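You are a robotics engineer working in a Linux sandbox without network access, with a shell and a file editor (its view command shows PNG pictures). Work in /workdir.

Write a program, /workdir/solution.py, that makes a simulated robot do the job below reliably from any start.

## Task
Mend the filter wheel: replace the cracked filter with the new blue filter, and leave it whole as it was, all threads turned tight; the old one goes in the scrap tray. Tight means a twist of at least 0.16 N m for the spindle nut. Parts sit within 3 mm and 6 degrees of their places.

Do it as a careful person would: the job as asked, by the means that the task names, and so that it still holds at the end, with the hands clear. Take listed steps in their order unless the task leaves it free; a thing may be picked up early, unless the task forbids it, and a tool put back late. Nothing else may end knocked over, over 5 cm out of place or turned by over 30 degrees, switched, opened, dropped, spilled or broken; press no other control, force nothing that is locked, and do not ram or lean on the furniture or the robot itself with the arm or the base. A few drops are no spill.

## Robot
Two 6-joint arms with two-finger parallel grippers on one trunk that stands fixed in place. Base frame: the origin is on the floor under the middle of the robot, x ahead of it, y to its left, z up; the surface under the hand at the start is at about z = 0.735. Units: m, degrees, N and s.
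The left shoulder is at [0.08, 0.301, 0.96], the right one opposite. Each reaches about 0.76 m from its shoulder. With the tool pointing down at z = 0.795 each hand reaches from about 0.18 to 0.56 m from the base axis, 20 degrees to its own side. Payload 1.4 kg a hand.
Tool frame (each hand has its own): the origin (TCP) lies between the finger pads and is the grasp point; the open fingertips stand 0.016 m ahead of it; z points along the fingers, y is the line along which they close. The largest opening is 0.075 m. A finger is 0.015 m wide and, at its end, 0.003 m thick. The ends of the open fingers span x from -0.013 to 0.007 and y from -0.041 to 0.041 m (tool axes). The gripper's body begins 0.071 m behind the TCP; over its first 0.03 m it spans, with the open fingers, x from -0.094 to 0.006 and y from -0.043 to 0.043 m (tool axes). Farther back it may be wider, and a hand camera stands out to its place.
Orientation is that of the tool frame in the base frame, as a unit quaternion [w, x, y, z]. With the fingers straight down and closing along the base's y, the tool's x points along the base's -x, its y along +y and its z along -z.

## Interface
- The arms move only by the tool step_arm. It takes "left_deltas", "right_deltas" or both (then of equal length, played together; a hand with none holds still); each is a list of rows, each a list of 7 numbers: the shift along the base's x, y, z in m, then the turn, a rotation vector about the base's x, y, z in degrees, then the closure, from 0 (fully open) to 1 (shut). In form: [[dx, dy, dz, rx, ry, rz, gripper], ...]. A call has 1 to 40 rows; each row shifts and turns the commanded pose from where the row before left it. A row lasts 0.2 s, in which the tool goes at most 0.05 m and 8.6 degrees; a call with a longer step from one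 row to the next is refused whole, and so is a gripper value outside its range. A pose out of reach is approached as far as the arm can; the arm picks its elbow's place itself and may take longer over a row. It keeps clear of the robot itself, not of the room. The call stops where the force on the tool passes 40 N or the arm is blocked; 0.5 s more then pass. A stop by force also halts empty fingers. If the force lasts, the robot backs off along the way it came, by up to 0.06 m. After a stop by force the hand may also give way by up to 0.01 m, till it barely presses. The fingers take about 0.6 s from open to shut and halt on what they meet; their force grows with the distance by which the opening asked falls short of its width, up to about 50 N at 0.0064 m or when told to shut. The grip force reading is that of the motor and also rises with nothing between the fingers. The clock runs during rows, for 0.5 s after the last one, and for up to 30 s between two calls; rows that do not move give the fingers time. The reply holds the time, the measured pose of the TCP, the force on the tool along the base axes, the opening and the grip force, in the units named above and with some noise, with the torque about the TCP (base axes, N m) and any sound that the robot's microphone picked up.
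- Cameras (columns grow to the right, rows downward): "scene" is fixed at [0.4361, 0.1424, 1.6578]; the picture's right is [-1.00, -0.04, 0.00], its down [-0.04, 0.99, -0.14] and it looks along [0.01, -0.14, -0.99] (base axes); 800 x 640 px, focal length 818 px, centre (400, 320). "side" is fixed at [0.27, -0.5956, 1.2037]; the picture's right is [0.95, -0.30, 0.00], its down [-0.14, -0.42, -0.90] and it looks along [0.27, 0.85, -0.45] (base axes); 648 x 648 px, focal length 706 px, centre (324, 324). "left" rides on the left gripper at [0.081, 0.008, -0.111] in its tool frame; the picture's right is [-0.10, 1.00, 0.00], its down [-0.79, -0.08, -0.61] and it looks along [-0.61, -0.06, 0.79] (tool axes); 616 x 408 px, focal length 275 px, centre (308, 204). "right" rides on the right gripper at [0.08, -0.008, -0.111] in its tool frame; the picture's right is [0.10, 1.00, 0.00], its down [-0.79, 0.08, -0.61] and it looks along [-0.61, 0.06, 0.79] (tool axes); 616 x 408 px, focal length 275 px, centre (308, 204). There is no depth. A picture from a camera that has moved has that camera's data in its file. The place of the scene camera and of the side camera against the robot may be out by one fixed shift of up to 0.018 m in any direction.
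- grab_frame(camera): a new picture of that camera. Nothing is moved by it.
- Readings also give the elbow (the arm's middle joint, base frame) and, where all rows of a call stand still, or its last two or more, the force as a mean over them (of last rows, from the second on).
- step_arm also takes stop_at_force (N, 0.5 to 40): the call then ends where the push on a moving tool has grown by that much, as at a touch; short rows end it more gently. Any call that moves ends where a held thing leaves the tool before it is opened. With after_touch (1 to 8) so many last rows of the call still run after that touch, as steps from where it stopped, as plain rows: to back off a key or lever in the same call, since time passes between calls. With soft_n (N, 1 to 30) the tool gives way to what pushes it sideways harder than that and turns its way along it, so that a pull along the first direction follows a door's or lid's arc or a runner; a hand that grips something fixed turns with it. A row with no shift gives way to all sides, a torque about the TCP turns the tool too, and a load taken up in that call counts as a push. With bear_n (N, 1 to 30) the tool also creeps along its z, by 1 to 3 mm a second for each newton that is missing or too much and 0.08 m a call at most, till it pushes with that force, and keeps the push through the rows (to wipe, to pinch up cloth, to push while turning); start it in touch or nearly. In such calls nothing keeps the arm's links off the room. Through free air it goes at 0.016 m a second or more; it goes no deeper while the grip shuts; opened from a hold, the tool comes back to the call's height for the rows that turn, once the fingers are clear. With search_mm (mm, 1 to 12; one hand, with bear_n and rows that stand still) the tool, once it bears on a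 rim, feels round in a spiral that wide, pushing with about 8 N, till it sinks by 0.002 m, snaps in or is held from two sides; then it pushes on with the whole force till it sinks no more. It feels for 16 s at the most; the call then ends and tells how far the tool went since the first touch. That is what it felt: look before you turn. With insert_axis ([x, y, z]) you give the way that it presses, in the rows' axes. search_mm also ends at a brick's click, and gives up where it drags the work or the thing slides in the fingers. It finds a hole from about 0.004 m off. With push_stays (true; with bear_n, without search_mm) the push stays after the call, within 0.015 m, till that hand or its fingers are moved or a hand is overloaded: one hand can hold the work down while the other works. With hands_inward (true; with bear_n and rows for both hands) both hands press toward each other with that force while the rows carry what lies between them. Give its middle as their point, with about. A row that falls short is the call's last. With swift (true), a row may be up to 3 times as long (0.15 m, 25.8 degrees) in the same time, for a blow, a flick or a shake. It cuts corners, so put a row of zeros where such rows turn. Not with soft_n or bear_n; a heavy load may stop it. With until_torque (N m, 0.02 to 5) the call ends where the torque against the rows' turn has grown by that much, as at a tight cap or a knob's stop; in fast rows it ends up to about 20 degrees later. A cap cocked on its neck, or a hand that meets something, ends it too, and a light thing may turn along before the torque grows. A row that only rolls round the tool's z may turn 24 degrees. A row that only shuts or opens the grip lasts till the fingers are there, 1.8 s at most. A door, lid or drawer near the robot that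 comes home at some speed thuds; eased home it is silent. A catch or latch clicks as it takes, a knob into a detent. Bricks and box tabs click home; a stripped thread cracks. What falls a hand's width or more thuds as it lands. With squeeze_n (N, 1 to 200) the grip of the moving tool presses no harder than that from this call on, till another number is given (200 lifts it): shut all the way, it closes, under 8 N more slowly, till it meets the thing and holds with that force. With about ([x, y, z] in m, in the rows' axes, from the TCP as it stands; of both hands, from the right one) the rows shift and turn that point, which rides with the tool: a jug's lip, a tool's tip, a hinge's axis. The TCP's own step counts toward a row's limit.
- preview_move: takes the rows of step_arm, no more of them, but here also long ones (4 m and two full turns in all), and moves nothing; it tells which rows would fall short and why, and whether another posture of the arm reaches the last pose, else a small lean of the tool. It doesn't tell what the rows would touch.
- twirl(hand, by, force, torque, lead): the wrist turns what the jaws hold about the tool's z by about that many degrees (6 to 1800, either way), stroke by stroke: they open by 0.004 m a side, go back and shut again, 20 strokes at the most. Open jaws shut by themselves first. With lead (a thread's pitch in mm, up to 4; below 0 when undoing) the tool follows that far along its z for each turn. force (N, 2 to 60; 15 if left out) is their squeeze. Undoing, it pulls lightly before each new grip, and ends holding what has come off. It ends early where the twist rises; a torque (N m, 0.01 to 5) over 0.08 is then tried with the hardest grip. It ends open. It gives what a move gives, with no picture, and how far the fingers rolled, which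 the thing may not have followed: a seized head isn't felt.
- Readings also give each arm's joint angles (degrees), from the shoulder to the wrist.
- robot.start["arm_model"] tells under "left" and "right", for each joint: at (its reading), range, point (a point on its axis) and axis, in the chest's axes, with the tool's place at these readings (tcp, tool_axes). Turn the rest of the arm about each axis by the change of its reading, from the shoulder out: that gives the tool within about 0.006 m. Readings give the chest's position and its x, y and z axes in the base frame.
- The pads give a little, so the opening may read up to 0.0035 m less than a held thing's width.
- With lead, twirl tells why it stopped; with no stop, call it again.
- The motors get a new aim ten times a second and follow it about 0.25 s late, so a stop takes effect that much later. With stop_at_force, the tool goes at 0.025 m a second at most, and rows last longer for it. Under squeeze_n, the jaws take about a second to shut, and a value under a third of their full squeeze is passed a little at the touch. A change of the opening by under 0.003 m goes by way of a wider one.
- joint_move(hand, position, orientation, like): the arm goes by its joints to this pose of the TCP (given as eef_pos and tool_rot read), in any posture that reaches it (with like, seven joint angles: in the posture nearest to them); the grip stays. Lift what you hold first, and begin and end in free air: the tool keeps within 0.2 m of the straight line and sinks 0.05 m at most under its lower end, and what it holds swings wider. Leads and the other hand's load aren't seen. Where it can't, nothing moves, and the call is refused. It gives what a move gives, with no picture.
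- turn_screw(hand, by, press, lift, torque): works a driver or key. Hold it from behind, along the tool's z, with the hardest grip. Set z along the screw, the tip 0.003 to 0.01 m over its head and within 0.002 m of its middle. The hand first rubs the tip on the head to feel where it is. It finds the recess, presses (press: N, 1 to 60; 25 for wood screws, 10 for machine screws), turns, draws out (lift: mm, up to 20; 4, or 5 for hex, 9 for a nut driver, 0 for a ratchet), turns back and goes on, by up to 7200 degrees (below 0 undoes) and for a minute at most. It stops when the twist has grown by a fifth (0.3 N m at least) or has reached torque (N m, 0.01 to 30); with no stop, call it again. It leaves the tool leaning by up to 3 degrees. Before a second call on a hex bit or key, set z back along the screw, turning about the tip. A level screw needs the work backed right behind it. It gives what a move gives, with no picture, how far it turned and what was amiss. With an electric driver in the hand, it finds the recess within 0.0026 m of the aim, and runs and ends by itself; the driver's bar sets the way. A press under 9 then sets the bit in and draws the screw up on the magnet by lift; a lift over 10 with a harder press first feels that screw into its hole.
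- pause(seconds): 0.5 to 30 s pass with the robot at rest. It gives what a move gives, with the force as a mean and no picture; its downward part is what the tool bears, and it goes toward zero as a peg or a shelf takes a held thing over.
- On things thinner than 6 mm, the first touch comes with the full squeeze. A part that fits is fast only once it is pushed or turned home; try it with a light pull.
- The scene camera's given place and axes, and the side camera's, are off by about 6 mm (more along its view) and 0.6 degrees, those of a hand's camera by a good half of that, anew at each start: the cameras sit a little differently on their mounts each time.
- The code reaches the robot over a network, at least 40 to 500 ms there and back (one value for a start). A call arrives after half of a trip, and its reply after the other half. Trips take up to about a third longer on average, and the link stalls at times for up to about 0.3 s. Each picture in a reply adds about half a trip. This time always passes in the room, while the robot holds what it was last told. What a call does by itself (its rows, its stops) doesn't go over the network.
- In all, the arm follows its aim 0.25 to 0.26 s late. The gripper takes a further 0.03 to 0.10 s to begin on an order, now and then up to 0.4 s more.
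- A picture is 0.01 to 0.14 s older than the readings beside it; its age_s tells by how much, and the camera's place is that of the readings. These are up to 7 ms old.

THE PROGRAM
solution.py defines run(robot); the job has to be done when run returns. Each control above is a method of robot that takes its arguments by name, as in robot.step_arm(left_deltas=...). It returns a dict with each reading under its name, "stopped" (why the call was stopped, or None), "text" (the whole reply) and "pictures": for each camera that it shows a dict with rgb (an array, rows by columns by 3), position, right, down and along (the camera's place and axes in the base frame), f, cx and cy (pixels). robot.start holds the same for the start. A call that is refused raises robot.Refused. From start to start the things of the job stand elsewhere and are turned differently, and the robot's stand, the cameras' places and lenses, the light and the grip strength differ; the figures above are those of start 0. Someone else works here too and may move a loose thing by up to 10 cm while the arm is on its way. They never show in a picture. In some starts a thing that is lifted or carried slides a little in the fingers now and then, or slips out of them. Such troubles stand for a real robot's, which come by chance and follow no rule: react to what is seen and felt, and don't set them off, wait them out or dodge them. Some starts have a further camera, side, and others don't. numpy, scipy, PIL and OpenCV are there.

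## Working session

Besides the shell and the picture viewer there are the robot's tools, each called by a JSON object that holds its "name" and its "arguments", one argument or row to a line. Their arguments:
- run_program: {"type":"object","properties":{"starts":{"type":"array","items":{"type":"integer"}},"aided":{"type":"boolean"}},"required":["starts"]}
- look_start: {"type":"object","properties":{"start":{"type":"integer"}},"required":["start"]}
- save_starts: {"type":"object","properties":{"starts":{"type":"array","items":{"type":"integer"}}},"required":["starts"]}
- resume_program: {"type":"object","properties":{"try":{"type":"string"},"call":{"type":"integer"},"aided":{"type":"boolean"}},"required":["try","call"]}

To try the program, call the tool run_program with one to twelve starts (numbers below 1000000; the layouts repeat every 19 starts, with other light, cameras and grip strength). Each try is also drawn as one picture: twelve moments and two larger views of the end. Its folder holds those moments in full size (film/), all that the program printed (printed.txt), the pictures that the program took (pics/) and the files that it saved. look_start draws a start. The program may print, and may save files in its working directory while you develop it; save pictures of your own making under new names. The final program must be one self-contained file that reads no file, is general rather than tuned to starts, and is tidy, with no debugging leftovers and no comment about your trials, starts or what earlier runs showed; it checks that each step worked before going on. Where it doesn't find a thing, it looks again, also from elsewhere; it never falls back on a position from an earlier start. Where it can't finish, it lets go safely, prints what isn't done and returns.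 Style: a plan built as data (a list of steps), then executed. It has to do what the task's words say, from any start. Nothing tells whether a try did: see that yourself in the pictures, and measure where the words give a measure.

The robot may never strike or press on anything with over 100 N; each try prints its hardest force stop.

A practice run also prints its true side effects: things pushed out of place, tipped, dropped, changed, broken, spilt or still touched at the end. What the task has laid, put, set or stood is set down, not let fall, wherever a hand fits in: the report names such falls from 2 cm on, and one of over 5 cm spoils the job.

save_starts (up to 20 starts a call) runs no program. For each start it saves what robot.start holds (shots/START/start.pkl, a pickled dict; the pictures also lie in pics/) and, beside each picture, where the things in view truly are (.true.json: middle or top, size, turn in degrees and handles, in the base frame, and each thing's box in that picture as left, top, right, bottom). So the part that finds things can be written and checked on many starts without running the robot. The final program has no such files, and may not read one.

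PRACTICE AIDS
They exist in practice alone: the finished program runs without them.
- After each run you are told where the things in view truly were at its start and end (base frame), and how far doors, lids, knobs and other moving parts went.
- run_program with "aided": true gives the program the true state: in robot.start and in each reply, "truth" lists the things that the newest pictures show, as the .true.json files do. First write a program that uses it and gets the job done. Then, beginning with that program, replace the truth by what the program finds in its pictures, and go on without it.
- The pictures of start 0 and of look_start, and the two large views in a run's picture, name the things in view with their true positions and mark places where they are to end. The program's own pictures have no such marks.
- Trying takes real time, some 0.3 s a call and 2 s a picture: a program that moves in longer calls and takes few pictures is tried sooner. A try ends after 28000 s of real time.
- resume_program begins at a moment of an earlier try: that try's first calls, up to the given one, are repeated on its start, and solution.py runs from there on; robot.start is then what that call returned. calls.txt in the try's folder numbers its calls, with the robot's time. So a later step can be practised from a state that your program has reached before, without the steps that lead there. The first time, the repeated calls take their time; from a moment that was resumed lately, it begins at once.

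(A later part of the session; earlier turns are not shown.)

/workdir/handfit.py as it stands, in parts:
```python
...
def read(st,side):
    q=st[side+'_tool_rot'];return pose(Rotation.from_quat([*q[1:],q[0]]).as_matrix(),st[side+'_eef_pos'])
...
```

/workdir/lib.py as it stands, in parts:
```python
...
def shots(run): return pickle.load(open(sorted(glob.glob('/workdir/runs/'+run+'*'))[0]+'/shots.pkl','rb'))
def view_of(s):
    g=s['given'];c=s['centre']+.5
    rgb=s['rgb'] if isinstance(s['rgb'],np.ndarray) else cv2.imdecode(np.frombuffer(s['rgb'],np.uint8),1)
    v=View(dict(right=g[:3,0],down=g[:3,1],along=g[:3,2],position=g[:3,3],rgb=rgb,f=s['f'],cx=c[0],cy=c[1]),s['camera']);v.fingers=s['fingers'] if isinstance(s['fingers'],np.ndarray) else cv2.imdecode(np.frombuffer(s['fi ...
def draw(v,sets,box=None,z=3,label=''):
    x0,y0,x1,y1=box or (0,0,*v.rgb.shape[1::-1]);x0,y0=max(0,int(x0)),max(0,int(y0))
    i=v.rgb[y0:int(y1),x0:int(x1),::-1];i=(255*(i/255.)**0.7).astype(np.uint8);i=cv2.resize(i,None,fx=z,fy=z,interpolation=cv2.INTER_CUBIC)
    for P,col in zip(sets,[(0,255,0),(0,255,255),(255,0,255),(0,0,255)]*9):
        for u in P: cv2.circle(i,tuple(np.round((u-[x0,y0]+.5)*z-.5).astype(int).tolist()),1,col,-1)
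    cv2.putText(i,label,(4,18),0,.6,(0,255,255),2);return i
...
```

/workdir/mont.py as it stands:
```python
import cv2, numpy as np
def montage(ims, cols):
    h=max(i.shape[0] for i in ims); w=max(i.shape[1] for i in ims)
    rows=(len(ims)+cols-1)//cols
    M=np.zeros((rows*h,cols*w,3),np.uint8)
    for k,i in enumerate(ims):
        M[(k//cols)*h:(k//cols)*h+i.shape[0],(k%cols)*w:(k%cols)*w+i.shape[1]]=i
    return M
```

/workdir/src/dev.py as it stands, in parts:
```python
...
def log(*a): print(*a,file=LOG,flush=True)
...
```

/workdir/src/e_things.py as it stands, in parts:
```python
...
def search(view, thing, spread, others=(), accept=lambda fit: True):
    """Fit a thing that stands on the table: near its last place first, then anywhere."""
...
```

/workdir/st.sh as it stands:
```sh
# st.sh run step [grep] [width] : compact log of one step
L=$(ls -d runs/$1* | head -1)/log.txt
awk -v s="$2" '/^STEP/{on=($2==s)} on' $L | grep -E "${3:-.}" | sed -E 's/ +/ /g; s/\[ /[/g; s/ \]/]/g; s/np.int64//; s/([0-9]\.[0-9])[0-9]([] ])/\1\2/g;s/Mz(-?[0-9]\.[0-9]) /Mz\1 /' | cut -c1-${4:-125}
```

View /workdir/v/a.png

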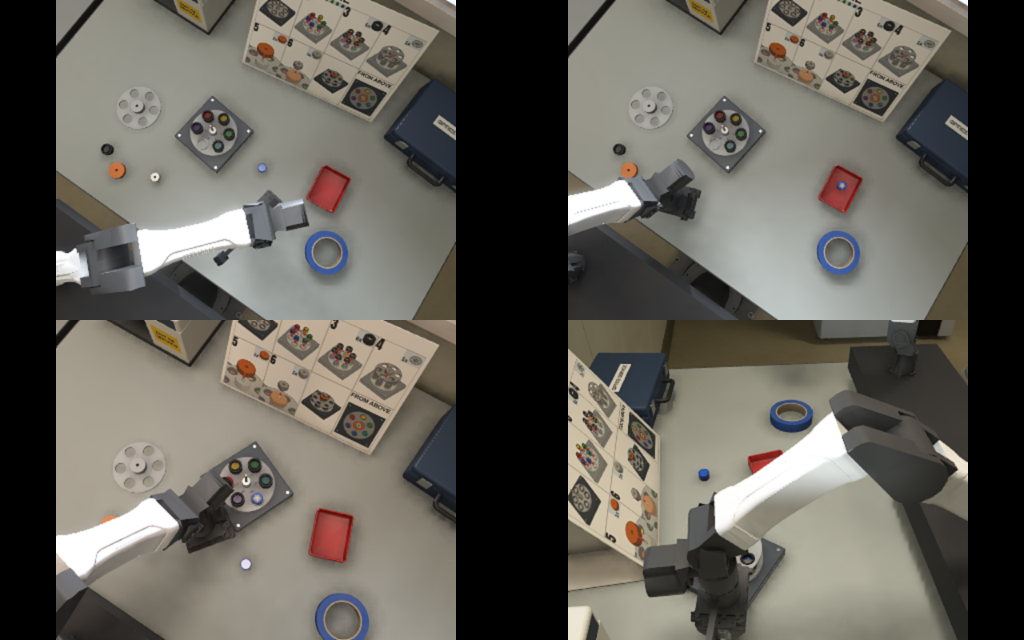

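```bash
cd /workdir; sh st.sh 034_start2 2 . 190 | grep -v "fit \|near\| feel \|look#" | awk '/^ 263|^ 265/{on=1} on' | head -75
```

```text
 265 t398 l jaws n1 cmd[0. 0. 0.] got[-0.4 -0.1 -1.1] at[-81.7 158.8 18.0] y-0 l10 F[0. 0.2 1.8] Mz0.0 w40.1
 266 t400 l let_go n6 cmd[-0.4 -0.0 35.0] got[-0.2 0.5 33.4] at[-82.0 159.4 51.4] y-0 l10 F[0.2 0. -1.7] Mz0.0 w40.1
 spindle nut share0.6 n71 tries5 d[1.1 1.7 2.0] turn[0.1 0.0 0.0]
 268 t402 l jaws n1 cmd[0. 0. 0.] got[-0.1 -0.1 0.] at[-82.1 159.2 51.4] y-0 l10 F[0.2 -0.7 -2.1] Mz0.0 w75.0
 269 t404 l travel n5 cmd[16.2 9.9 19.1] got[18.7 9.5 18.3] at[-63.4 168.8 69.8] y33 l12 F[1.3 -0.5 -0.4] Mz-0.0 w75.0
 271 t405 l jaws n1 cmd[0. 0. 0.] got[-0.1 -0. -0.0] at[-63.5 168.7 69.7] y33 l12 F[1.4 0.5 0.2] Mz0.0 w75.0
 272 t408 l travel n9 cmd[2.2 -17.3 0.9] got[-0.7 -16.2 0.9] at[-64.3 152.5 70.7] y-26 l12 F[-2.4 -0.3 0.] Mz0.0 w75.0
 identify spindle nut at[441.1 321.7 737.0] span0.01: 2 [0.6 -1.6 -0.4] heading0 5.6s
 274 t417 l jaws n1 cmd[0. 0. 0.] got[-0.1 -0.3 0.1] at[-64.4 152.1 70.8] y-27 l12 F[-1. -0.1 0.2] Mz-0.0 w40.6
 275 t421 l travel n16 cmd[-20.5 13.2 -6.7] got[-12.5 11.7 2.6] at[-76.9 163.8 73.5] y70 l39 F[0.7 -0.8 2.4] Mz-0.0 w40.6
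 spindle nut share0.7 n73 tries2 d[-2. 1.3 1.6] turn[0.4 0.0 0.0]
 277 t423 l close_in n3 cmd[-1.8 1.5 -23.5] got[-0.6 0.9 -21.5] at[-77.5 164.7 51.9] y70 l40 F[-3.6 -1.4 1.2] Mz-0.0 w40.6
 spindle nut share0.7 n77 tries2 d[0.5 -0.0 1.5] turn[0.5 -0.1 -0.0]
 279 t424 l close_in n2 cmd[-0.5 0.5 -12.2] got[-1.0 -0.0 -12.4] at[-78.6 164.7 39.4] y70 l40 F[-3.1 -1.9 0.4] Mz0.0 w40.6
 281 t426 l close_in n3 cmd[0.1 1.0 -9.8] got[0.6 0.9 -9.8] at[-78. 165.7 29.5] y70 l40 F[-2.7 -2.7 0.9] Mz0.0 w40.6
 283 t428 l close_in n2 cmd[-0.6 0.4 -7.7] got[-0.7 1.2 -7.9] at[-78.7 166.9 21.6] y70 l40 F[0.1 -1.2 1.6] Mz0.0 w40.6
 285 t430 l jaws n1 cmd[0. 0. 0.] got[0.0 0.3 -0.7] at[-78.6 167.3 20.9] y70 l40 F[-3.1 -1.5 0.1] Mz0.0 w24.7
 287 t432 l pick n5 cmd[-0.1 -0.0 20.0] got[0.8 0.3 17.9] at[-77.8 167.7 38.8] y70 l39 F[3.8 1.9 -1.5] Mz0.0 w24.7
 288 t432 l travel n1 cmd[-0.0 -0.0 10.0] got[-0.7 0.7 9.4] at[-78.5 168.5 48.2] y70 l39 F[3.1 2.4 -2.5] Mz0.0 w24.7
 289 t436 l travel n13 cmd[0.0 -26.4 28.6] got[-5.5 -21.4 20.2] at[-84.1 147.1 68.5] y70 l49 F[1.4 -0.8 0.8] Mz-0.0 w24.7
 belief-truth spindle nut [-5.4 -1.0 -3.2] tilt91/0.6
 291 t438 l set_down n3 cmd[2.3 1.9 -19.8] got[2.8 1.8 -21.9] at[-81.3 149. 46.6] y70 l49 F[-3.3 0.5 2.8] Mz0.0 w24.7
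 306 t452 l jaws n1 cmd[0. 0. 0.] got[-1.5 -0.8 0.1] at[-81.9 150.6 21.4] y70 l50 F[-0.3 0.5 -0.9] Mz-0.0 w39.6
 307 t454 l let_go n6 cmd[-0.4 0.1 35.0] got[1.1 0.4 33.9] at[-80.7 151. 55.3] y70 l50 F[-0.6 -0.7 -2.4] Mz0.0 w39.6
 308 t455 l jaws n1 cmd[0. 0. 0.] got[-0.1 -0.1 -0.1] at[-80.8 150.8 55.1] y70 l50 F[0.5 -0.9 0.] Mz-0.0 w74.9
 309 t456 l travel n2 cmd[-0.2 0.0 20.0] got[-0.7 -0.8 19.7] at[-81.6 149.9 74.9] y70 l50 F[0.5 0.5 -1.3] Mz-0.0 w74.9
 310 t458 l travel n8 cmd[20.2 23.8 -1.5] got[18.1 17.4 1.7] at[-63.4 167.4 76.6] y33 l12 F[-5.1 0. 0.6] Mz0.0 w74.9
 311 t459 l travel n1 cmd[-0.2 0.6 -8.4] got[-0.9 0.2 -7.5] at[-64.3 167.7 69.1] y33 l12 F[-0.3 -0.8 1.9] Mz0.0 w74.9
 313 t460 l jaws n1 cmd[0. 0. 0.] got[-0.1 -0.0 0.0] at[-64.4 167.6 69.2] y33 l12 F[1.1 0.7 0.9] Mz0.0 w74.9
 314 t463 l travel n9 cmd[3.7 -18.0 -0.5] got[2.7 -16.0 -3.0] at[-61.7 151.6 66.2] y-27 l12 F[1.7 0.7 0.1] Mz0.0 w74.9
 identify spindle nut at[441.8 320.1 735.] span0.01: 1 [11.3 1.1 -9.6] heading69 5.1s
 316 t472 l jaws n1 cmd[0. 0. 0.] got[-0.4 -0.3 0.0] at[-62.1 151.3 66.2] y-27 l12 F[-0.4 0. 1.] Mz0.0 w39.9
 317 t476 l travel n15 cmd[-11.2 14.9 -10.8] got[-3.9 13.4 -1.3] at[-66.0 164.7 64.8] y68 l39 F[4.6 2.6 -2.1] Mz-0.0 w39.9
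 spindle nut share0.7 n77 tries5 d[-7.6 2.6 -0.4] turn[-1.1 0.4 1.6]
 319 t478 l close_in n26 cmd[-4.7 -17.8 -13.7] got[15.4 4.3 -16.9] at[-50.6 169.1 47.8] y55 l34 F[-7.9 -2.2 -1.4] Mz0.0 w39.9 | left hand out of reach, approached as far as the arm can: row 
 spindle nut share0.6 n53 tries5 d[-1.6 -0.2 0.0] turn[-0.5 0.2 -2.7]
 321 t480 l close_in n4 cmd[-25.0 -1.3 -20.9] got[-42.8 -8.9 -5.6] at[-93.4 160.2 42.1] y67 l45 F[1.6 1.4 0.5] Mz-0.0 w39.9
 323 t483 l close_in n9 cmd[20.5 8.4 -23.9] got[18.4 7.3 -18.9] at[-74.9 167.5 23.2] y69 l41 F[3.6 1. 3.9] Mz0.0 w40.2
 spindle nut share0.7 n80 tries5 d[2.0 2.6 -0.5] turn[-1.8 0.6 3.2]
 325 t485 l close_in n26 cmd[5.9 -17.3 -1.6] got[15.6 5.5 -5.2] at[-59.3 173.1 18.] y63 l38 F[-8.4 -2.9 1.8] Mz0.0 w40.2 STOP stopped in row 3 (left hand): the force on the tool passed its l
PRINT rescue ends spindle nut False [446.4 327.5 -9.9] None [([0.444, 0.338, 0.748], 90)]
PRINT set aside spindle nut: the left arm was stopped: stopped in row 3 (left hand): the force on the tool passed its limit at 42 N (the readings are from after the stop); the commanded pose
 326 t486 l jaws n1 cmd[0. 0. 0.] got[0.1 -0.2 0.7] at[-59.2 172.9 18.7] y63 l38 F[3.9 1. 1.2] Mz-0.0 w48.2 | stops so far: 1, the hardest at 42 N
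 327 t489 l recover n15 cmd[-0.6 -0.2 70.0] got[15.3 5.4 55.1] at[-43.8 178.3 73.8] y62 l34 F[2.5 0.7 -3.1] Mz0.0 w48.2 | stops so far: 1, the hardest at 42 N
 328 t494 l jaws n1 cmd[0. 0. 0.] got[-1.8 -0.8 2.3] at[-45.7 177.4 76.2] y62 l34 F[-6.4 -3. -1.5] Mz0.0 w40.4 | stops so far: 1, the hardest at 42 N
 329 t496 l travel n2 cmd[-27.7 -5.6 -12.3] got[-40.2 -10.5 -1.1] at[-85.9 166.9 75.0] y71 l44 F[6.1 3.3 -2.3] Mz-0.0 w40.4 | stops so far: 1, the hardest at 42 N
 spindle nut share0.6 n52 tries5 d[3.6 -0.5 -0.0] turn[-0.9 0.4 -9.7]
 331 t498 l close_in n6 cmd[19.4 3.6 -35.2] got[29.0 8.7 -42.1] at[-56.9 175.7 32.9] y63 l38 F[-8.6 -3.6 0.4] Mz0.0 w40.4 | stops so far: 1, the hardest at 42 N
 spindle nut share0.5 n53 tries5 d[-2.4 -2.5 -2.5] turn[-2.6 1.3 2.0]
 333 t500 l close_in n3 cmd[-13.8 -7.4 -8.2] got[-18.0 -9.2 -5.7] at[-74.9 166.4 27.1] y64 l41 F[2.8 0.8 -2.6] Mz-0.0 w40.4 | stops so far: 1, the hardest at 42 N
 335 t502 l close_in n4 cmd[6.2 2.6 -10.6] got[2.6 0.7 -4.9] at[-72.3 167.2 22.2] y64 l41 F[-4.4 -2.1 4.6] Mz0.0 w39.9 | stops so far: 1, the hardest at 42 N
 337 t504 l close_in n4 cmd[3.0 2.1 -13.6] got[86.3 9.0 0.2] at[14. 176.3 22.4] y74 l36 F[-26.6 -20.1 2.] Mz0.4 w45.0 STOP stopped in row 4 (left hand): the force on the tool passed its limi
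PRINT rescue ends spindle nut False [448.2 325.5 -11.1] None [([0.447, 0.338, 0.748], 90)]
PRINT set aside spindle nut: the left arm was stopped: stopped in row 4 (left hand): the force on the tool passed its limit at 149 N (the readings are from after the stop); the commanded pos
 338 t505 l jaws n1 cmd[0. 0. 0.] got[16.3 3.4 -6.4] at[30.3 179.7 16.] y75 l36 F[-3.7 -3. -3.7] Mz0.0 w53.2 | stops so far: 2, the hardest at 149 N
 339 t509 l recover n14 cmd[-0.6 -0.2 70.] got[16.3 7.4 69.8] at[46.6 187.1 85.8] y73 l34 F[-8.3 -4.1 -1.6] Mz0.0 w53.2 | stops so far: 2, the hardest at 149 N
 340 t515 l jaws n1 cmd[0. 0. 0.] got[2.8 1.4 -42.7] at[49.4 188.5 43.1] y73 l34 F[-5.2 -1.5 1.4] Mz0.0 w40.0 | stops so far: 2, the hardest at 149 N
 341 t516 l travel n5 cmd[-120.3 -16.0 16.4] got[-122.0 -21.1 20.3] at[-72.5 167.4 63.4] y64 l38 F[6.8 2.9 -2.5] Mz0.0 w40.0 | stops so far: 2, the hardest at 149 N
 spindle nut NOT FOUND [0.01, 0.14, 0.11, 0.13, 0.34, 0.31, 0.36, 0.3]
 spindle nut NOT FOUND [0.0, 0.02, 0.0, 0.02, 0.26, 0.34, 0.32, 0.4]
PRINT rescue ends spindle nut True [448.2 325.5 -11.1] None [([0.52, 0.322, 0.748], 90)]
PRINT set aside spindle nut: the spindle nut is not where it was
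 344 t521 l jaws n1 cmd[0. 0. 0.] got[1.8 1.2 -1.2] at[-70.7 168.6 62.1] y64 l38 F[-3. -1.3 1.2] Mz0.0 w48.0 | stops so far: 2, the hardest at 149 N
 345 t525 l recover n14 cmd[-0.6 -0.2 70.0] got[9.7 3.5 63.5] at[-60.9 172.1 125.6] y63 l35 F[6.9 2.1 -2.4] Mz0.0 w48.0 | stops so far: 2, the hardest at 149 N
 346 t528 l travel n10 cmd[-185.0 94.2 125.5] got[-200.4 81.9 125.1] at[-261.4 254.1 250.7] y2 l3 F[3.5 1.1 1.9] Mz0.0 w48.0 | stops so far: 2, the hardest at 149 N
 348 t530 l jaws n1 cmd[0. 0. 0.] got[-0.0 0.5 -0.2] at[-261.5 254.7 250.5] y2 l3 F[-1.6 -0.7 -0.3] Mz0.0 w75.1 | stops so far: 2, the hardest at 149 N
 349 t533 l travel n13 cmd[28.8 -287.7 -150.3] got[32.3 -272.3 -150.4] at[-229.1 -17.6 100.1] y-4 l12 F[-1.6 1.6 1.8] Mz-0.0 w75.1 | stops so far: 2, the hardest at 149 N
 351 t534 l jaws n1 cmd[0. 0. 0.] got[-0.1 -0.3 -0.] at[-229.2 -17.9 100.1] y-4 l12 F[-2.2 0.9 0.5] Mz-0.0 w75.1 | stops so far: 2, the hardest at 149 N
 352 t537 l travel n9 cmd[3.2 -2.1 -15.1] got[1.8 -2.0 -17.0] at[-227.4 -19.9 83.1] y-64 l20 F[-1.8 0.7 0.3] Mz0.1 w75.1 | stops so far: 2, the hardest at 149 N
 identify spindle nut at[291.8 143.4 735.] span0.02: False False heading0 0.1s
 354 t538 l jaws n1 cmd[0. 0. 0.] got[0. -0. 0.1] at[-227.4 -19.9 83.2] y-64 l20 F[-1.2 0.7 0.4] Mz0.0 w75.1 | stops so far: 2, the hardest at 149 N
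 355 t539 l travel n2 cmd[-0.2 0.1 20.0] got[-1.4 0.9 18.6] at[-228.8 -19.0 101.8] y-64 l20 F[-0.9 -0.7 -2.9] Mz-0.0 w75.1 | stops so far: 2, the hardest at 149 N
 356 t543 l travel n15 cmd[347.1 36.5 39.9] got[354.8 40.3 35.1] at[126.0 21.3 137.0] y25 l44 F[-7.4 1.9 -0.3] Mz-0.0 w75.1 | stops so far: 2, the hardest at 149 N
 358 t544 l jaws n1 cmd[0. 0. 0.] got[0.1 0.0 0.2] at[126.1 21.3 137.3] y25 l44 F[-4.9 1.5 0.1] Mz-0.0 w75.1 | stops so far: 2, the hardest at 149 N
 359 t547 l travel n9 cmd[14.8 146.7 -2.3] got[-2.8 128.0 2.3] at[123.3 149.4 139.7] y-36 l44 F[-10.8 -4.6 5.1] Mz0.2 w73.9 | stops so far: 2, the hardest at 149 N
```

```bash
cd /workdir; sh st.sh 034_start7 5 . 190 | grep -v "fit \|near\| feel \|look#" | awk '/identify.*: [012]/{on=1} on' | head -50
```

```text
 identify baffle ring at[370.9 242.1 735.] span0.02: 2 [2.2 -1.7 -2.1] heading0 10.4s
 316 t476 l jaws n1 cmd[0. 0. 0.] got[-0.0 -0.7 -0.2] at[-149.8 26.8 66.6] y-40 l12 F[-1.4 1.2 0.1] Mz0.0 w39.9
 317 t480 l travel n15 cmd[-5.8 18.6 1.0] got[-8.9 16.0 2.0] at[-158.8 42.8 68.7] y50 l40 F[4.6 0.3 -2.5] Mz-0.0 w39.9
 baffle ring share0.9 n65 tries1 d[-1.0 0.5 3.9] turn[-0.3 0.1 -0.]
 319 t482 l close_in n3 cmd[-1.1 -0.6 -19.7] got[-2.0 -1.1 -17.5] at[-160.9 41.7 51.1] y50 l40 F[-1.6 -0.2 0.9] Mz-0.0 w39.9
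 baffle ring share0.9 n67 tries1 d[-0.8 -0.8 0.2] turn[-0.3 0.2 -0.]
 321 t483 l close_in n2 cmd[0.1 -0.3 -13.9] got[0.5 -0.3 -14.7] at[-160.3 41.4 36.4] y50 l40 F[0. 1.3 -0.5] Mz-0.0 w39.9
 323 t485 l close_in n3 cmd[-0.5 -0.0 -9.8] got[-0.2 -0.5 -9.1] at[-160.6 40.9 27.2] y50 l40 F[0.4 0.8 1.7] Mz0.0 w39.9
 325 t487 l close_in n3 cmd[-0.1 0.5 -8.] got[-1.2 0.3 -8.4] at[-161.8 41.2 18.8] y50 l40 F[-2.2 -0.4 3.1] Mz0.0 w39.9
 327 t488 l jaws n1 cmd[0. 0. 0.] got[-0.1 0.0 0.2] at[-161.9 41.2 19.] y50 l40 F[-2.8 -2. 1.3] Mz-0.0 w30.5
 329 t491 l pick n5 cmd[-0.0 -0.0 19.9] got[1.4 0.0 18.4] at[-160.4 41.3 37.4] y50 l40 F[-1. -0.1 -0.3] Mz-0.0 w30.5
 330 t494 l travel n13 cmd[-12.5 -17.8 28.8] got[-9.7 -13.2 29.8] at[-170.2 28.0 67.2] y50 l50 F[-0.8 1.4 1.5] Mz-0.0 w30.5
 belief-truth baffle ring [-1.0 1.9 -9.3] tilt91/0.3
 332 t496 l set_down n3 cmd[0.0 0.1 -18.0] got[-0.5 0.9 -18.1] at[-170.7 28.9 49.1] y50 l50 F[0.7 -0.1 1.9] Mz0.0 w30.5
 349 t512 l jaws n1 cmd[0. 0. 0.] got[-0.3 -0.1 -0.3] at[-170.7 30.5 17.0] y51 l51 F[1.2 -1.5 -0.7] Mz0.0 w40.2
 350 t514 l let_go n6 cmd[-0.3 0.2 34.7] got[0.6 -0.6 34.7] at[-170.0 29.9 51.8] y51 l51 F[1. -1.4 -2.] Mz0.0 w40.2
 351 t515 l jaws n1 cmd[0. 0. 0.] got[-0.4 -0.3 -0.0] at[-170.5 29.5 51.7] y51 l51 F[-1.3 0.8 -0.3] Mz-0.0 w74.8
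 352 t517 l travel n8 cmd[26.0 15.2 18.7] got[24.4 13.3 16.7] at[-146.1 42.9 68.4] y19 l12 F[-1.9 -1.1 1.1] Mz0.0 w74.8
 354 t519 l jaws n1 cmd[0. 0. 0.] got[0.1 0.0 0.1] at[-146. 42.9 68.6] y19 l12 F[-2.3 -0.9 0.3] Mz0.0 w74.8
 355 t521 l travel n9 cmd[-5.0 -17.9 -0.6] got[-2.7 -16.9 -0.9] at[-148.7 25.9 67.7] y-41 l12 F[0.2 1.3 1.4] Mz0.0 w74.8
 identify baffle ring at[373.1 240.3 735.] span0.01: 1 [1.2 1.9 -2.6] heading50 4.7s
 357 t529 l jaws n1 cmd[0. 0. 0.] got[-0.7 -0.1 -0.1] at[-149.4 25.7 67.5] y-41 l12 F[1.3 0.4 0.8] Mz-0.0 w39.6
 358 t533 l travel n15 cmd[-4.9 21.6 5.1] got[-8.2 17.2 7.0] at[-157.7 43.0 74.6] y49 l40 F[3.6 2.2 -2.1] Mz-0.0 w39.6
 baffle ring share0.6 n73 tries5 d[-2.1 -0.4 -0.0] turn[-0.1 0.1 0.7]
 360 t536 l close_in n26 cmd[-17.0 -11.5 -26.6] got[3.5 6.0 -8.1] at[-154.2 49.1 66.5] y1 l37 F[-9.8 10. 13.1] Mz0.9 w39.0 | left hand out of reach, approached as far as the arm can: row 8 (
 baffle ring share0.6 n63 tries5 d[-3.1 -2.2 -0.4] turn[-0.4 0.3 -0.9]
 362 t538 l close_in n7 cmd[-5.2 -5.0 -25.3] got[-18.5 -17.2 -28.6] at[-172.8 31.8 37.8] y50 l43 F[3.1 0.4 -1.4] Mz-0.0 w39.8
 baffle ring share0.7 n80 tries2 d[3.3 2.5 1.4] turn[-0.2 0.2 0.7]
 364 t541 l close_in n26 cmd[-1.8 -0.0 -11.9] got[-2.0 26.7 10.1] at[-174.8 58.5 48.] y6 l43 F[-3.9 1.3 -0.1] Mz0.0 w41.0 STOP stopped in row 7 (left hand): the force on the tool passed its 
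PRINT rescue ends baffle ring False [372.4 242.1 -1.7] None [([0.366, 0.244, 0.7], 90), ([0.495, 0.248, 0.787], 56)]
PRINT set aside baffle ring: the left arm was stopped: stopped in row 7 (left hand): the force on the tool passed its limit at 48 N (the readings are from after the stop); the commanded pose
 365 t542 l jaws n1 cmd[0. 0. 0.] got[-8.4 -5.6 2.9] at[-183.3 52.9 50.9] y10 l45 F[3.2 0.3 -1.7] Mz-0.0 w48.9 | stops so far: 1, the hardest at 48 N
 366 t543 l recover n14 cmd[-0.1 0. 69.9] got[2.1 -1.6 13.2] at[-181.1 51.3 64.1] y10 l44 F[2.9 0.8 -1.2] Mz-0.0 w48.9 | left hand out of reach, approached as far as the arm can: row 5 (row 
 367 t546 l jaws n1 cmd[0. 0. 0.] got[-0.9 0.1 0.5] at[-182.1 51.4 64.6] y10 l44 F[2.4 0.3 -1.1] Mz0.0 w39.6 | stops so far: 1, the hardest at 48 N
 368 t547 l travel n2 cmd[0.7 0.0 11.1] got[-2.6 0.6 14.8] at[-184.8 52.0 79.5] y10 l36 F[6.2 -0.5 -2.2] Mz-0.0 w39.6 | stops so far: 1, the hardest at 48 N
 369 t549 l travel n6 cmd[27.5 -5.1 -0.7] got[24.4 -8.4 -3.8] at[-160.4 43.6 75.6] y50 l40 F[4. 1.4 -2.1] Mz-0.0 w39.6 | stops so far: 1, the hardest at 48 N
 baffle ring share0.6 n73 tries5 d[-0.6 0.5 -0.2] turn[-0.3 0.2 -0.8]
 371 t551 l close_in n4 cmd[0.1 0.3 -25.1] got[0.2 -0.3 -23.8] at[-160.2 43.2 51.8] y50 l40 F[-0.9 -0.1 1.1] Mz-0.0 w39.6 | stops so far: 1, the hardest at 48 N
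 baffle ring share0.6 n70 tries5 d[-0.4 -0.2 -0.1] turn[-0.2 0.2 0.0]
 373 t553 l close_in n2 cmd[-0.5 0.3 -13.5] got[-0.4 -0.0 -14.3] at[-160.6 43.2 37.5] y49 l40 F[-4.1 -1.2 2.4] Mz-0.0 w39.6 | stops so far: 1, the hardest at 48 N
 375 t555 l close_in n3 cmd[-0.0 0.2 -10.0] got[0.5 -0.3 -8.5] at[-160.0 42.8 28.9] y50 l40 F[-3.4 -0.1 2.2] Mz0.0 w39.6 | stops so far: 1, the hardest at 48 N
 377 t556 l close_in n3 cmd[-0.6 -0. -8.1] got[-0.3 0.8 -8.0] at[-160.3 43.6 20.8] y49 l40 F[-2.5 -0.2 0.5] Mz-0.0 w39.6 | stops so far: 1, the hardest at 48 N
 379 t558 l jaws n1 cmd[0. 0. 0.] got[-0.2 0. -0.9] at[-160.5 43.6 19.9] y49 l40 F[0.6 0.1 -0.4] Mz-0.0 w30.3 | stops so far: 1, the hardest at 48 N
 381 t560 l pick n5 cmd[-0.0 -0.0 19.9] got[-0.6 -0.0 18.8] at[-161.2 43.5 38.8] y49 l40 F[2.4 1.2 -1.6] Mz0.0 w30.3 | stops so far: 1, the hardest at 48 N
 382 t564 l travel n14 cmd[-10.8 -12.3 27.4] got[-7.1 -7.7 23.2] at[-168.3 35.8 62.0] y22 l50 F[-0.3 -0.5 3.] Mz-0.0 w30.3 | stops so far: 1, the hardest at 48 N
 belief-truth baffle ring [8.2 -3.3 -2.6] tilt1/0.2
 384 t566 l set_down n3 cmd[-0.4 0.6 -17.4] got[-0.6 0.9 -17.7] at[-169.0 36.7 44.3] y22 l50 F[-1.6 0.2 3.1] Mz-0.0 w30.3 | stops so far: 1, the hardest at 48 N
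 401 t582 l jaws n1 cmd[0. 0. 0.] got[-0.6 -0.4 -0.3] at[-169.1 37.8 12.7] y22 l51 F[-0.9 0.9 3.4] Mz0.0 w40.0 | stops so far: 1, the hardest at 48 N
 402 t584 l let_go n6 cmd[-0.6 0.3 34.5] got[-0.7 1.2 34.9] at[-169.8 39.1 47.7] y22 l51 F[0.4 0. -3.2] Mz-0.0 w40.0 | stops so far: 1, the hardest at 48 N
 403 t585 l jaws n1 cmd[0. 0. 0.] got[0.4 -0.5 0.0] at[-169.3 38.6 47.7] y22 l50 F[-0.2 -1.2 -2.3] Mz0.0 w74.9 | stops so far: 1, the hardest at 48 N
```

```bash
cd /workdir; sh st.sh 034_start7 5 "identify|PRINT|close_in" 160 | grep -v "look#" | awk '/^ 377/{on=1} on' | head -24; echo; sh st.sh 034_start4 7 "identify|PRINT|close_in|share" 190 | grep -v "look#\|near\|fit " | head -34
```

```text
 377 t556 l close_in n3 cmd[-0.6 -0. -8.1] got[-0.3 0.8 -8.0] at[-160.3 43.6 20.8] y49 l40 F[-2.5 -0.2 0.5] Mz-0.0 w39.6 | stops so far: 1, the hardest at 48 N
 fit identify share0.8 n59 d[0.2 0.0 -1.8] turn[-0.7 2.4 -0.]
 fit identify share0.8 n57 d[0.4 -0.4 -1.6] turn[1.9 1.8 0.]
 fit identify share0.8 n59 d[0.4 0.2 -1.8] turn[-0.7 2.5 -0.]
 fit identify share0.8 n57 d[0.5 -0.2 -1.6] turn[2. 1.9 0.]
 fit identify share0.8 n59 d[0.7 -0.3 -1.8] turn[-0.7 2.5 -0.]
 fit identify share0.8 n57 d[-0.0 0.1 -1.6] turn[1.9 1.9 0.]
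 fit identify share0.4 n42 d[-0.9 -0.3 -7.1] turn[-4.3 16.6 -0.9]
 fit identify share0.2 n29 d[0.1 -3.2 -7.4] turn[-1.4 6.5 -0.4]
 fit identify share0.4 n41 d[-0.2 0.2 -7.2] turn[-4.4 16.6 -0.9]
 fit identify share0.2 n30 d[1.0 -3.5 -7.3] turn[-1.1 5.3 -0.4]
 fit identify share0.4 n42 d[-0.3 0.2 -7.2] turn[-4.3 16.6 -0.9]
 fit identify share0.2 n29 d[1.0 -3.5 -7.3] turn[-1.0 5.1 -0.6]
 fit identify share0.4 n42 d[-0.3 0.0 -7.2] turn[-4.4 16.7 -0.9]
 fit identify share0.2 n30 d[0.9 -3.7 -7.3] turn[-1.1 5.4 -0.4]
 fit identify share0.4 n40 d[-0.5 -1.4 -6.5] turn[-8.1 16.0 -7.1]
 fit identify share0.3 n33 d[1.2 -3.3 -7.4] turn[-3.5 6.8 -1.8]
 fit identify share0.4 n40 d[-0.6 -1.3 -6.5] turn[-8.1 16.0 -7.0]
 fit identify share0.3 n32 d[1.1 -3.2 -7.3] turn[-3.3 6.6 -2.3]
 fit identify share0.4 n40 d[-0.6 -1.6 -6.5] turn[-8.0 16.0 -7.1]
 fit identify share0.2 n27 d[2.4 -0.5 -3.0] turn[0.1 -0.0 -3.9]
 fit identify share0.9 n75 d[2.5 0.4 -5.9] turn[0.3 0.7 0.]
 fit identify share0.9 n78 d[1.7 -2.2 -5.7] turn[0.4 0.2 0.]
 fit identify share0.9 n75 d[2.4 0.4 -6.] turn[0.3 0.7 0.]

 new filter share0.8 n65 tries1 d[-1.7 -1.2 0.5] turn[0.3 -0.7 0.0]
 623 t888 l close_in n4 cmd[-0.5 0.8 -25.3] got[-0.6 0.2 -22.6] at[-9.7 -168.1 59.1] y-20 l22 F[-2. 1.2 3.] Mz-0.0 w33.8 | stops so far: 1, the hardest at 40 N
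 new filter share0.8 n72 tries1 d[0.2 -0.5 0.0] turn[-0.1 -1.0 0.0]
 625 t889 l close_in n2 cmd[0.3 -0.0 -14.6] got[0.0 -0.1 -14.3] at[-9.6 -168.3 44.7] y-20 l22 F[2.1 -1. 1.8] Mz-0.0 w33.8 | stops so far: 1, the hardest at 40 N
 627 t891 l close_in n3 cmd[0.6 0.1 -10.9] got[0.6 0.4 -11.6] at[-9. -167.9 33.0] y-20 l22 F[-8. 3.4 1.4] Mz0.0 w33.8 | stops so far: 1, the hardest at 40 N
 629 t893 l close_in n2 cmd[0.2 0.3 -5.8] got[1.2 0.4 -5.9] at[-7.7 -167.4 27.1] y-20 l22 F[-0.7 0.4 0.9] Mz0.0 w33.8 | stops so far: 1, the hardest at 40 N
PRINT DROP new filter at [498.0 144.5 82.4] rel [-26.5 -74.1 82.4]
 identify new filter at[470. 50. 735.] span0.02: 2 [-1.8 -1.6 1.2] heading0 2.7s
 new filter share0.9 n64 tries1 d[0.4 -0.9 -0.4] turn[-0.5 0.4 0.0]
 651 t935 l close_in n4 cmd[-1.0 -0.7 -27.7] got[-2.3 -0.3 -28.4] at[-57.9 -169.0 49.2] y-70 l16 F[-3.9 3.3 0.9] Mz0.0 w33.9 | stops so far: 1, the hardest at 40 N
 new filter share0.9 n64 tries1 d[-0.4 -0.1 -0.8] turn[-0.6 -0.0 -0.]
 653 t936 l close_in n2 cmd[0.7 -0.5 -12.0] got[1.2 -1.6 -11.4] at[-56.6 -170.7 37.7] y-70 l16 F[5.1 -3.6 -0.1] Mz0.0 w33.9 | stops so far: 1, the hardest at 40 N
 655 t938 l close_in n3 cmd[0.0 0.8 -11.] got[-0.9 1.7 -11.1] at[-57.5 -169.0 26.6] y-70 l16 F[0.6 0.5 1.3] Mz0.0 w33.9 | stops so far: 1, the hardest at 40 N
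 657 t940 l close_in n2 cmd[1.1 0.3 -7.2] got[2.0 -0.5 -7.2] at[-55.4 -169.5 19.3] y-70 l16 F[4.8 -3.5 -0.2] Mz0.0 w33.9 | stops so far: 1, the hardest at 40 N
 659 t941 l close_in n1 cmd[-0.2 0.7 0.6] got[-0.4 0.2 -0.4] at[-55.8 -169.3 18.9] y-70 l16 F[1.6 -1.3 0.] Mz0.0 w33.9 | stops so far: 1, the hardest at 40 N
 661 t942 l close_in n1 cmd[-0.2 0.8 0.7] got[0.4 0.7 0.1] at[-55.3 -168.5 19.0] y-70 l16 F[4.6 -3.3 -0.6] Mz0.0 w33.9 | stops so far: 1, the hardest at 40 N
 new filter share0.8 n56 tries1 d[-2.4 1.1 0.4] turn[-0.4 0.6 0.0]
 identify new filter at[297.5 221.1 735.4] span0.01: 2 [-0.4 -0.9 0.1] heading0 2.5s
 new filter share0.8 n51 tries2 d[-0.6 2.9 -0.2] turn[0.4 -0.4 -0.1]
 697 t991 l close_in n4 cmd[-1.3 2.6 -27.0] got[-1.5 1.1 -26.3] at[-226.3 -2.7 48.0] y-70 l40 F[-0.4 -0.7 0.1] Mz-0.0 w34.8 | stops so far: 1, the hardest at 40 N
 new filter share0.8 n43 tries1 d[-1.0 -0.4 -1.5] turn[0.7 1.0 0.0]
 699 t993 l close_in n2 cmd[-0.7 1. -14.2] got[-0.9 2.2 -14.5] at[-227.2 -0.4 33.5] y-70 l40 F[-3.4 2.1 2.5] Mz0.0 w34.8 | stops so far: 1, the hardest at 40 N
 701 t995 l close_in n3 cmd[0.6 -0.0 -11.1] got[1.0 -0.4 -11.2] at[-226.2 -0.9 22.2] y-70 l40 F[2.3 -1.7 2.4] Mz0.1 w34.7 | stops so far: 1, the hardest at 40 N
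 703 t996 l close_in n2 cmd[0. -0.1 -6.] got[-0.0 -0.4 -0.6] at[-226.3 -1.3 21.5] y-70 l40 F[-0.1 -0.7 12.2] Mz0.1 w34.4 | stops so far: 1, the hardest at 40 N
 705 t998 l close_in n2 cmd[-0.5 -0.1 -4.] got[-1.1 0.7 0.0] at[-227.4 -0.5 21.6] y-70 l41 F[3.4 -3.2 15.3] Mz0.2 w34.4 | stops so far: 1, the hardest at 40 N
 707 t999 l close_in n2 cmd[-0.7 0.0 -4.7] got[-0.8 0.8 -0.8] at[-228.2 0.2 20.7] y-70 l41 F[5.1 -3.9 19.7] Mz0.4 w34.4 | stops so far: 1, the hardest at 40 N
 709 t1001 l close_in n1 cmd[-0.4 -0.1 -3.8] got[-0.5 0.0 -1.6] at[-228.8 0.3 19.0] y-70 l40 F[7.1 -4.2 22.8] Mz0.6 w34.4 | stops so far: 1, the hardest at 40 N
 711 t1002 l close_in n1 cmd[-0.2 -0.2 -2.7] got[-0.1 -0.0 -0.4] at[-228.9 0.3 18.6] y-70 l40 F[2.8 -3.4 28.] Mz0.3 w34.4 | stops so far: 1, the hardest at 40 N
 713 t1003 l close_in n1 cmd[-0.3 -0.2 -3.1] got[0.1 1.2 -1.7] at[-228.8 1.5 16.8] y-70 l41 F[5.6 -5.3 28.3] Mz0.4 w34.4 | stops so far: 1, the hardest at 40 N
PRINT rescue ends new filter False [293. 224.4 -3.2] None [([0.312, 0.208, 0.744], 180)]
 new filter share0.8 n45 tries1 d[3.1 -1.5 0.8] turn[-0.0 0.5 0.]
 719 t1014 l close_in n4 cmd[2.5 -2.0 -25.8] got[1.7 -2.8 -25.5] at[-227.2 -2.2 44.9] y-70 l40 F[-0.9 1.6 0.1] Mz-0.0 w34.7 | stops so far: 2, the hardest at 40 N
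 new filter share0.8 n43 tries1 d[-0.8 -0.4 -0.5] turn[0.4 0.9 -0.0]
 721 t1015 l close_in n2 cmd[0.0 0.3 -12.7] got[0.7 0.6 -13.8] at[-226.4 -1.5 31.1] y-70 l40 F[-2.9 2.2 2.4] Mz-0.0 w34.7 | stops so far: 2, the hardest at 40 N
```

```bash
cd /workdir; sh st.sh 034_start4 2 "identify|PRINT|close_in|choose|STOP" 170 | grep -v "look#\|near\|fit " | head -64
```

```text
PRINT DROP spindle nut at [437.3 292.6 85.1] rel [-87.2 74.0 85.1]
PRINT set aside spindle nut: the spindle nut slipped out of the fingers
 identify spindle nut at[561.3 170.2 775.] span0.05: False False heading0 18.2s
 identify spindle nut at[573.0 255.4 775.] span0.05: False False heading0 13.1s
 identify spindle nut at[487.8 267.1 775.] span0.05: 2 [-14.0 26.1 -18.5] heading0 22.9s
 choose spindle nut [0.4 0.2]->[0.3 0.2]: (np.float64(11.55374072457849), ('left', (20), 10)) 3.0s
 237 t417 l close_in n4 cmd[-0.0 2.7 -24.4] got[0.7 4.5 -24.1] at[-51.4 77.5 72.1] y20 l10 F[-1.8 -1.1 1.5] Mz0.0 w39.6
 239 t419 l close_in n2 cmd[-1.0 -2.3 -11.4] got[-0.4 -2.2 -11.4] at[-51.9 75.2 60.6] y20 l10 F[-0.3 0.5 0.6] Mz-0.0 w39.6
 241 t420 l close_in n3 cmd[-1.2 -2.4 -10.7] got[-2.5 -2.5 -10.0] at[-54.4 72.7 50.5] y20 l10 F[-2.8 2.5 1.6] Mz0.0 w39.6
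 243 t422 l close_in n2 cmd[1.1 -0.4 -7.6] got[-1.6 1.6 -7.7] at[-56.1 74.4 42.8] y20 l10 F[-7.7 0.2 1.] Mz0.0 w39.4
 245 t423 l close_in n1 cmd[2.0 -1.4 -0.3] got[0.4 -0.0 0.0] at[-55.7 74.3 42.8] y20 l10 F[0. 1.9 1.5] Mz-0.0 w39.4
 247 t425 l close_in n1 cmd[1.9 -1.7 -0.0] got[0.1 -0.2 -0.1] at[-55.6 74.0 42.7] y20 l10 F[-3. 2.9 3.5] Mz0.0 w39.4
 249 t426 l close_in n1 cmd[1.7 -1.7 -0.0] got[0.2 -0.1 -0.2] at[-55.4 73.9 42.4] y20 l10 F[-5.8 4.8 3.] Mz0.0 w39.3
 251 t427 l close_in n1 cmd[1.8 -1.9 0.0] got[0.2 -0.3 0.0] at[-55.1 73.6 42.5] y20 l10 F[-0.2 4.1 3.6] Mz-0.0 w39.2
 253 t429 l close_in n1 cmd[1.7 -1.9 0.2] got[0.1 -0.0 0.2] at[-55.0 73.5 42.7] y20 l10 F[2.7 4.5 3.1] Mz0.1 w39.2
PRINT rescue ends spindle nut False [472.9 289.8 23.3] None [([0.486, 0.282, 0.766], 180)]
PRINT set aside spindle nut: the fingers do not get round the spindle nut
 choose spindle nut [0.4 0.2]->[0.3 0.2]: (np.float64(10.522582857247642), ('left', (-40), 13)) 2.9s
 259 t444 l close_in n4 cmd[-0.4 1.5 -27.7] got[0.4 1.5 -26.9] at[-52.1 74.6 73.3] y-40 l13 F[-2.3 -0.2 1.4] Mz0.0 w39.6
 261 t446 l close_in n2 cmd[-1.3 2.1 -12.3] got[-1. 2.6 -11.2] at[-53.1 77.2 62.0] y-40 l13 F[-0.5 -0.6 2.] Mz0.0 w39.6
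 263 t447 l close_in n3 cmd[-0.3 0.0 -11.8] got[-1.0 -0.2 -14.1] at[-54.1 77. 47.8] y-40 l13 F[4.5 0.1 -0.1] Mz0.0 w39.6
 265 t449 l close_in n1 cmd[0.6 -0.0 -3.8] got[0.7 -0.2 -2.7] at[-53.3 76.7 45.1] y-40 l13 F[0.1 0.4 0.7] Mz-0.0 w39.6
 267 t450 l close_in n1 cmd[-0.1 -0.8 -1.3] got[0.1 -0.7 -1.4] at[-53.2 76.0 43.6] y-40 l13 F[-0.6 1.3 0.5] Mz-0.0 w39.6
 identify spindle nut at[341.1 279.2 736.8] span0.01: 2 [0.0 -1.0 -0.1] heading-0 3.5s
 304 t498 l close_in n4 cmd[-2.3 0.7 -24.1] got[-2.8 -0.4 -23.5] at[-181.3 63.5 49.5] y40 l40 F[0.1 -0.4 0.9] Mz0.0 w40.5
 306 t500 l close_in n2 cmd[0.8 0.7 -11.7] got[1.4 0.1 -11.6] at[-179.9 63.7 37.8] y40 l40 F[-3. -1.4 1.5] Mz0.0 w40.5
 308 t502 l close_in n3 cmd[-0.3 0.2 -9.7] got[-0.8 -0.4 -9.9] at[-180.7 63.2 27.8] y40 l40 F[1.5 0.3 -0.1] Mz0.0 w40.5
 310 t504 l close_in n2 cmd[0.4 0.1 -7.3] got[0.3 0.5 -6.0] at[-180.4 63.8 21.7] y40 l40 F[1.7 1.1 0.7] Mz-0.0 w40.5
 identify spindle nut at[341.2 278.1 735.] span0.01: 1 [-2.2 7.6 -6.9] heading42 4.8s
 346 t552 l close_in n4 cmd[-5.7 0.9 -27.1] got[-5.3 -0.7 -26.4] at[-186.5 70.0 41.4] y41 l40 F[-2.4 -0.2 1.8] Mz0.0 w39.6
 348 t554 l close_in n2 cmd[0.0 1.1 -14.2] got[-0.2 1.3 -13.7] at[-186.8 71.3 27.6] y40 l40 F[-2.3 0.3 1.5] Mz0.0 w39.6
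 350 t556 l close_in n4 cmd[0.3 0.0 -12.7] got[-0.2 1.0 -6.6] at[-187.1 72.4 20.9] y40 l40 F[0. -0.2 10.2] Mz-0.2 w39.7
 352 t558 l close_in n4 cmd[0.4 0.8 -12.3] got[-1.7 -0.0 -0.0] at[-188.9 72.3 20.9] y40 l42 F[3.5 0.4 22.1] Mz-0.2 w39.4
 354 t559 l close_in n2 cmd[0.8 0.6 -4.2] got[0.0 -1.0 -1.7] at[-188.8 71.2 19.2] y40 l41 F[5.5 0.1 25.3] Mz-0.5 w39.6
 356 t561 l close_in n1 cmd[1.0 0.8 -2.3] got[0.1 1.1 -0.9] at[-188.7 72.4 18.2] y41 l41 F[7. -0.7 25.7] Mz-0.5 w39.6
PRINT rescue ends spindle nut False [332.9 286.8 -9.1] None [([0.348, 0.273, 0.748], 90)]
PRINT set aside spindle nut: the fingers do not get round the spindle nut
 363 t572 l close_in n4 cmd[-0.5 -1.1 -26.6] got[-0.3 -0.7 -27.4] at[-186.6 72.4 37.9] y41 l40 F[-4.5 -1.6 1.3] Mz0.0 w39.8
 365 t574 l close_in n2 cmd[-0.3 -1.0 -12.0] got[-0.3 -0.8 -11.] at[-186.9 71.6 26.9] y41 l40 F[0.4 1.1 -0.1] Mz0.0 w39.8
 367 t576 l close_in n4 cmd[0.3 -0.7 -12.4] got[0.2 -0.9 -5.7] at[-186.7 70.6 21.1] y41 l40 F[-1.2 0.3 8.2] Mz-0.0 w39.8
 369 t578 l close_in n4 cmd[-0.4 0.5 -13.6] got[-2.0 -0.1 -0.6] at[-188.8 70.4 20.5] y41 l42 F[2. 4.8 27.] Mz0.1 w39.7
PRINT rescue ends spindle nut False [331.3 285.8 -9.3] None [([0.348, 0.273, 0.748], 90)]
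PRINT set aside spindle nut: the fingers do not get round the spindle nut
 376 t590 l close_in n4 cmd[1.5 1.5 -27.2] got[1.5 2.5 -26.5] at[-186.6 72.4 39.3] y40 l40 F[-3.9 -0.9 2.2] Mz-0.0 w39.9
 378 t592 l close_in n2 cmd[0.3 -0.6 -13.1] got[-0.2 -0.5 -13.0] at[-186.8 71.8 26.2] y40 l40 F[-2.4 -0.9 1.] Mz-0.0 w39.9
 380 t594 l close_in n3 cmd[0.0 -0.1 -11.5] got[-0.0 -0.0 -5.7] at[-186.9 71.7 20.4] y41 l40 F[-0.7 -1.2 9.6] Mz-0.2 w39.9
 382 t596 l close_in n4 cmd[0.0 0.6 -12.8] got[-2.0 -0.1 -0.5] at[-189.0 71.5 19.9] y41 l41 F[8. 1.1 24.9] Mz-0.5 w39.9
 384 t597 l close_in n2 cmd[0.7 0.6 -4.7] got[0.4 -0.5 -0.3] at[-188.6 71.0 19.5] y40 l42 F[6.9 2.4 27.1] Mz-0.2 w39.9
 386 t599 l close_in n2 cmd[0.8 0.6 -4.7] got[-1.1 -0.3 -1.8] at[-189.7 70.6 17.6] y40 l41 F[7.7 3.7 28.6] Mz0.1 w39.7
 388 t600 l close_in n1 cmd[1.1 0.9 -1.9] got[-0.5 0.1 -1.6] at[-190.2 70.7 16.0] y40 l41 F[7.2 1.8 28.4] Mz-0.3 w39.6
 390 t602 l close_in n1 cmd[1.4 0.8 -0.8] got[-0.3 0.3 -0.5] at[-190.6 71.0 15.5] y40 l41 F[6.5 1.2 29.4] Mz-0.3 w39.7
 392 t603 l jaws n1 cmd[0. 0. 0.] got[-0.7 1. 6.6] at[-191.3 72.0 22.1] y40 l41 F[4.7 3.3 9.4] Mz0.1 w25.9 STOP stopped in row 1 (left hand): the force on the tool passed
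 identify spindle nut at[331.3 285.8 735.] span0.01: 0 [1.4 -0.7 -0.3] heading0 5.1s
PRINT rescue ends spindle nut False [332.8 285.0 -0.3] None [([0.346, 0.273, 0.744], 0)]
```

```bash
cd /workdir; cat > t8.py <<'EOF'
from lib import *
import re
# t8.py "run:step-regex" ... : crops of examine shots that ended an identify
ims=[]
for arg in sys.argv[1:]:
    run,name=arg.split(':');S=shots(run);L=open(sorted(glob.glob('runs/'+run))[0]+'/log.txt').read().split('\n');last=None
    for l in L:
        m=re.search(r'look#(\d+)',l)
        if m: last=int(m[1])
        m=re.search(r'identify (.*?) at.*: ([012]) (\[.*\])',l)
        if m and name in m[1]:
            s=S[last];v=view_of(s);U=s['marks'][-1];c=U.mean(0).clip(45,(570,362))
            ims.append(draw(v,[U[::2]],(c[0]-45,c[1]-45,c[0]+45,c[1]+45),3.2,f"{run[9:]}#{last} p{m[2]}"))
cv2.imwrite('v/a.png',montage(ims,5))
EOF
python3 t8.py 034_start2:nut 034_start4:nut 034_start7:ring 034_start0:ring
```

```text
(no output)
```

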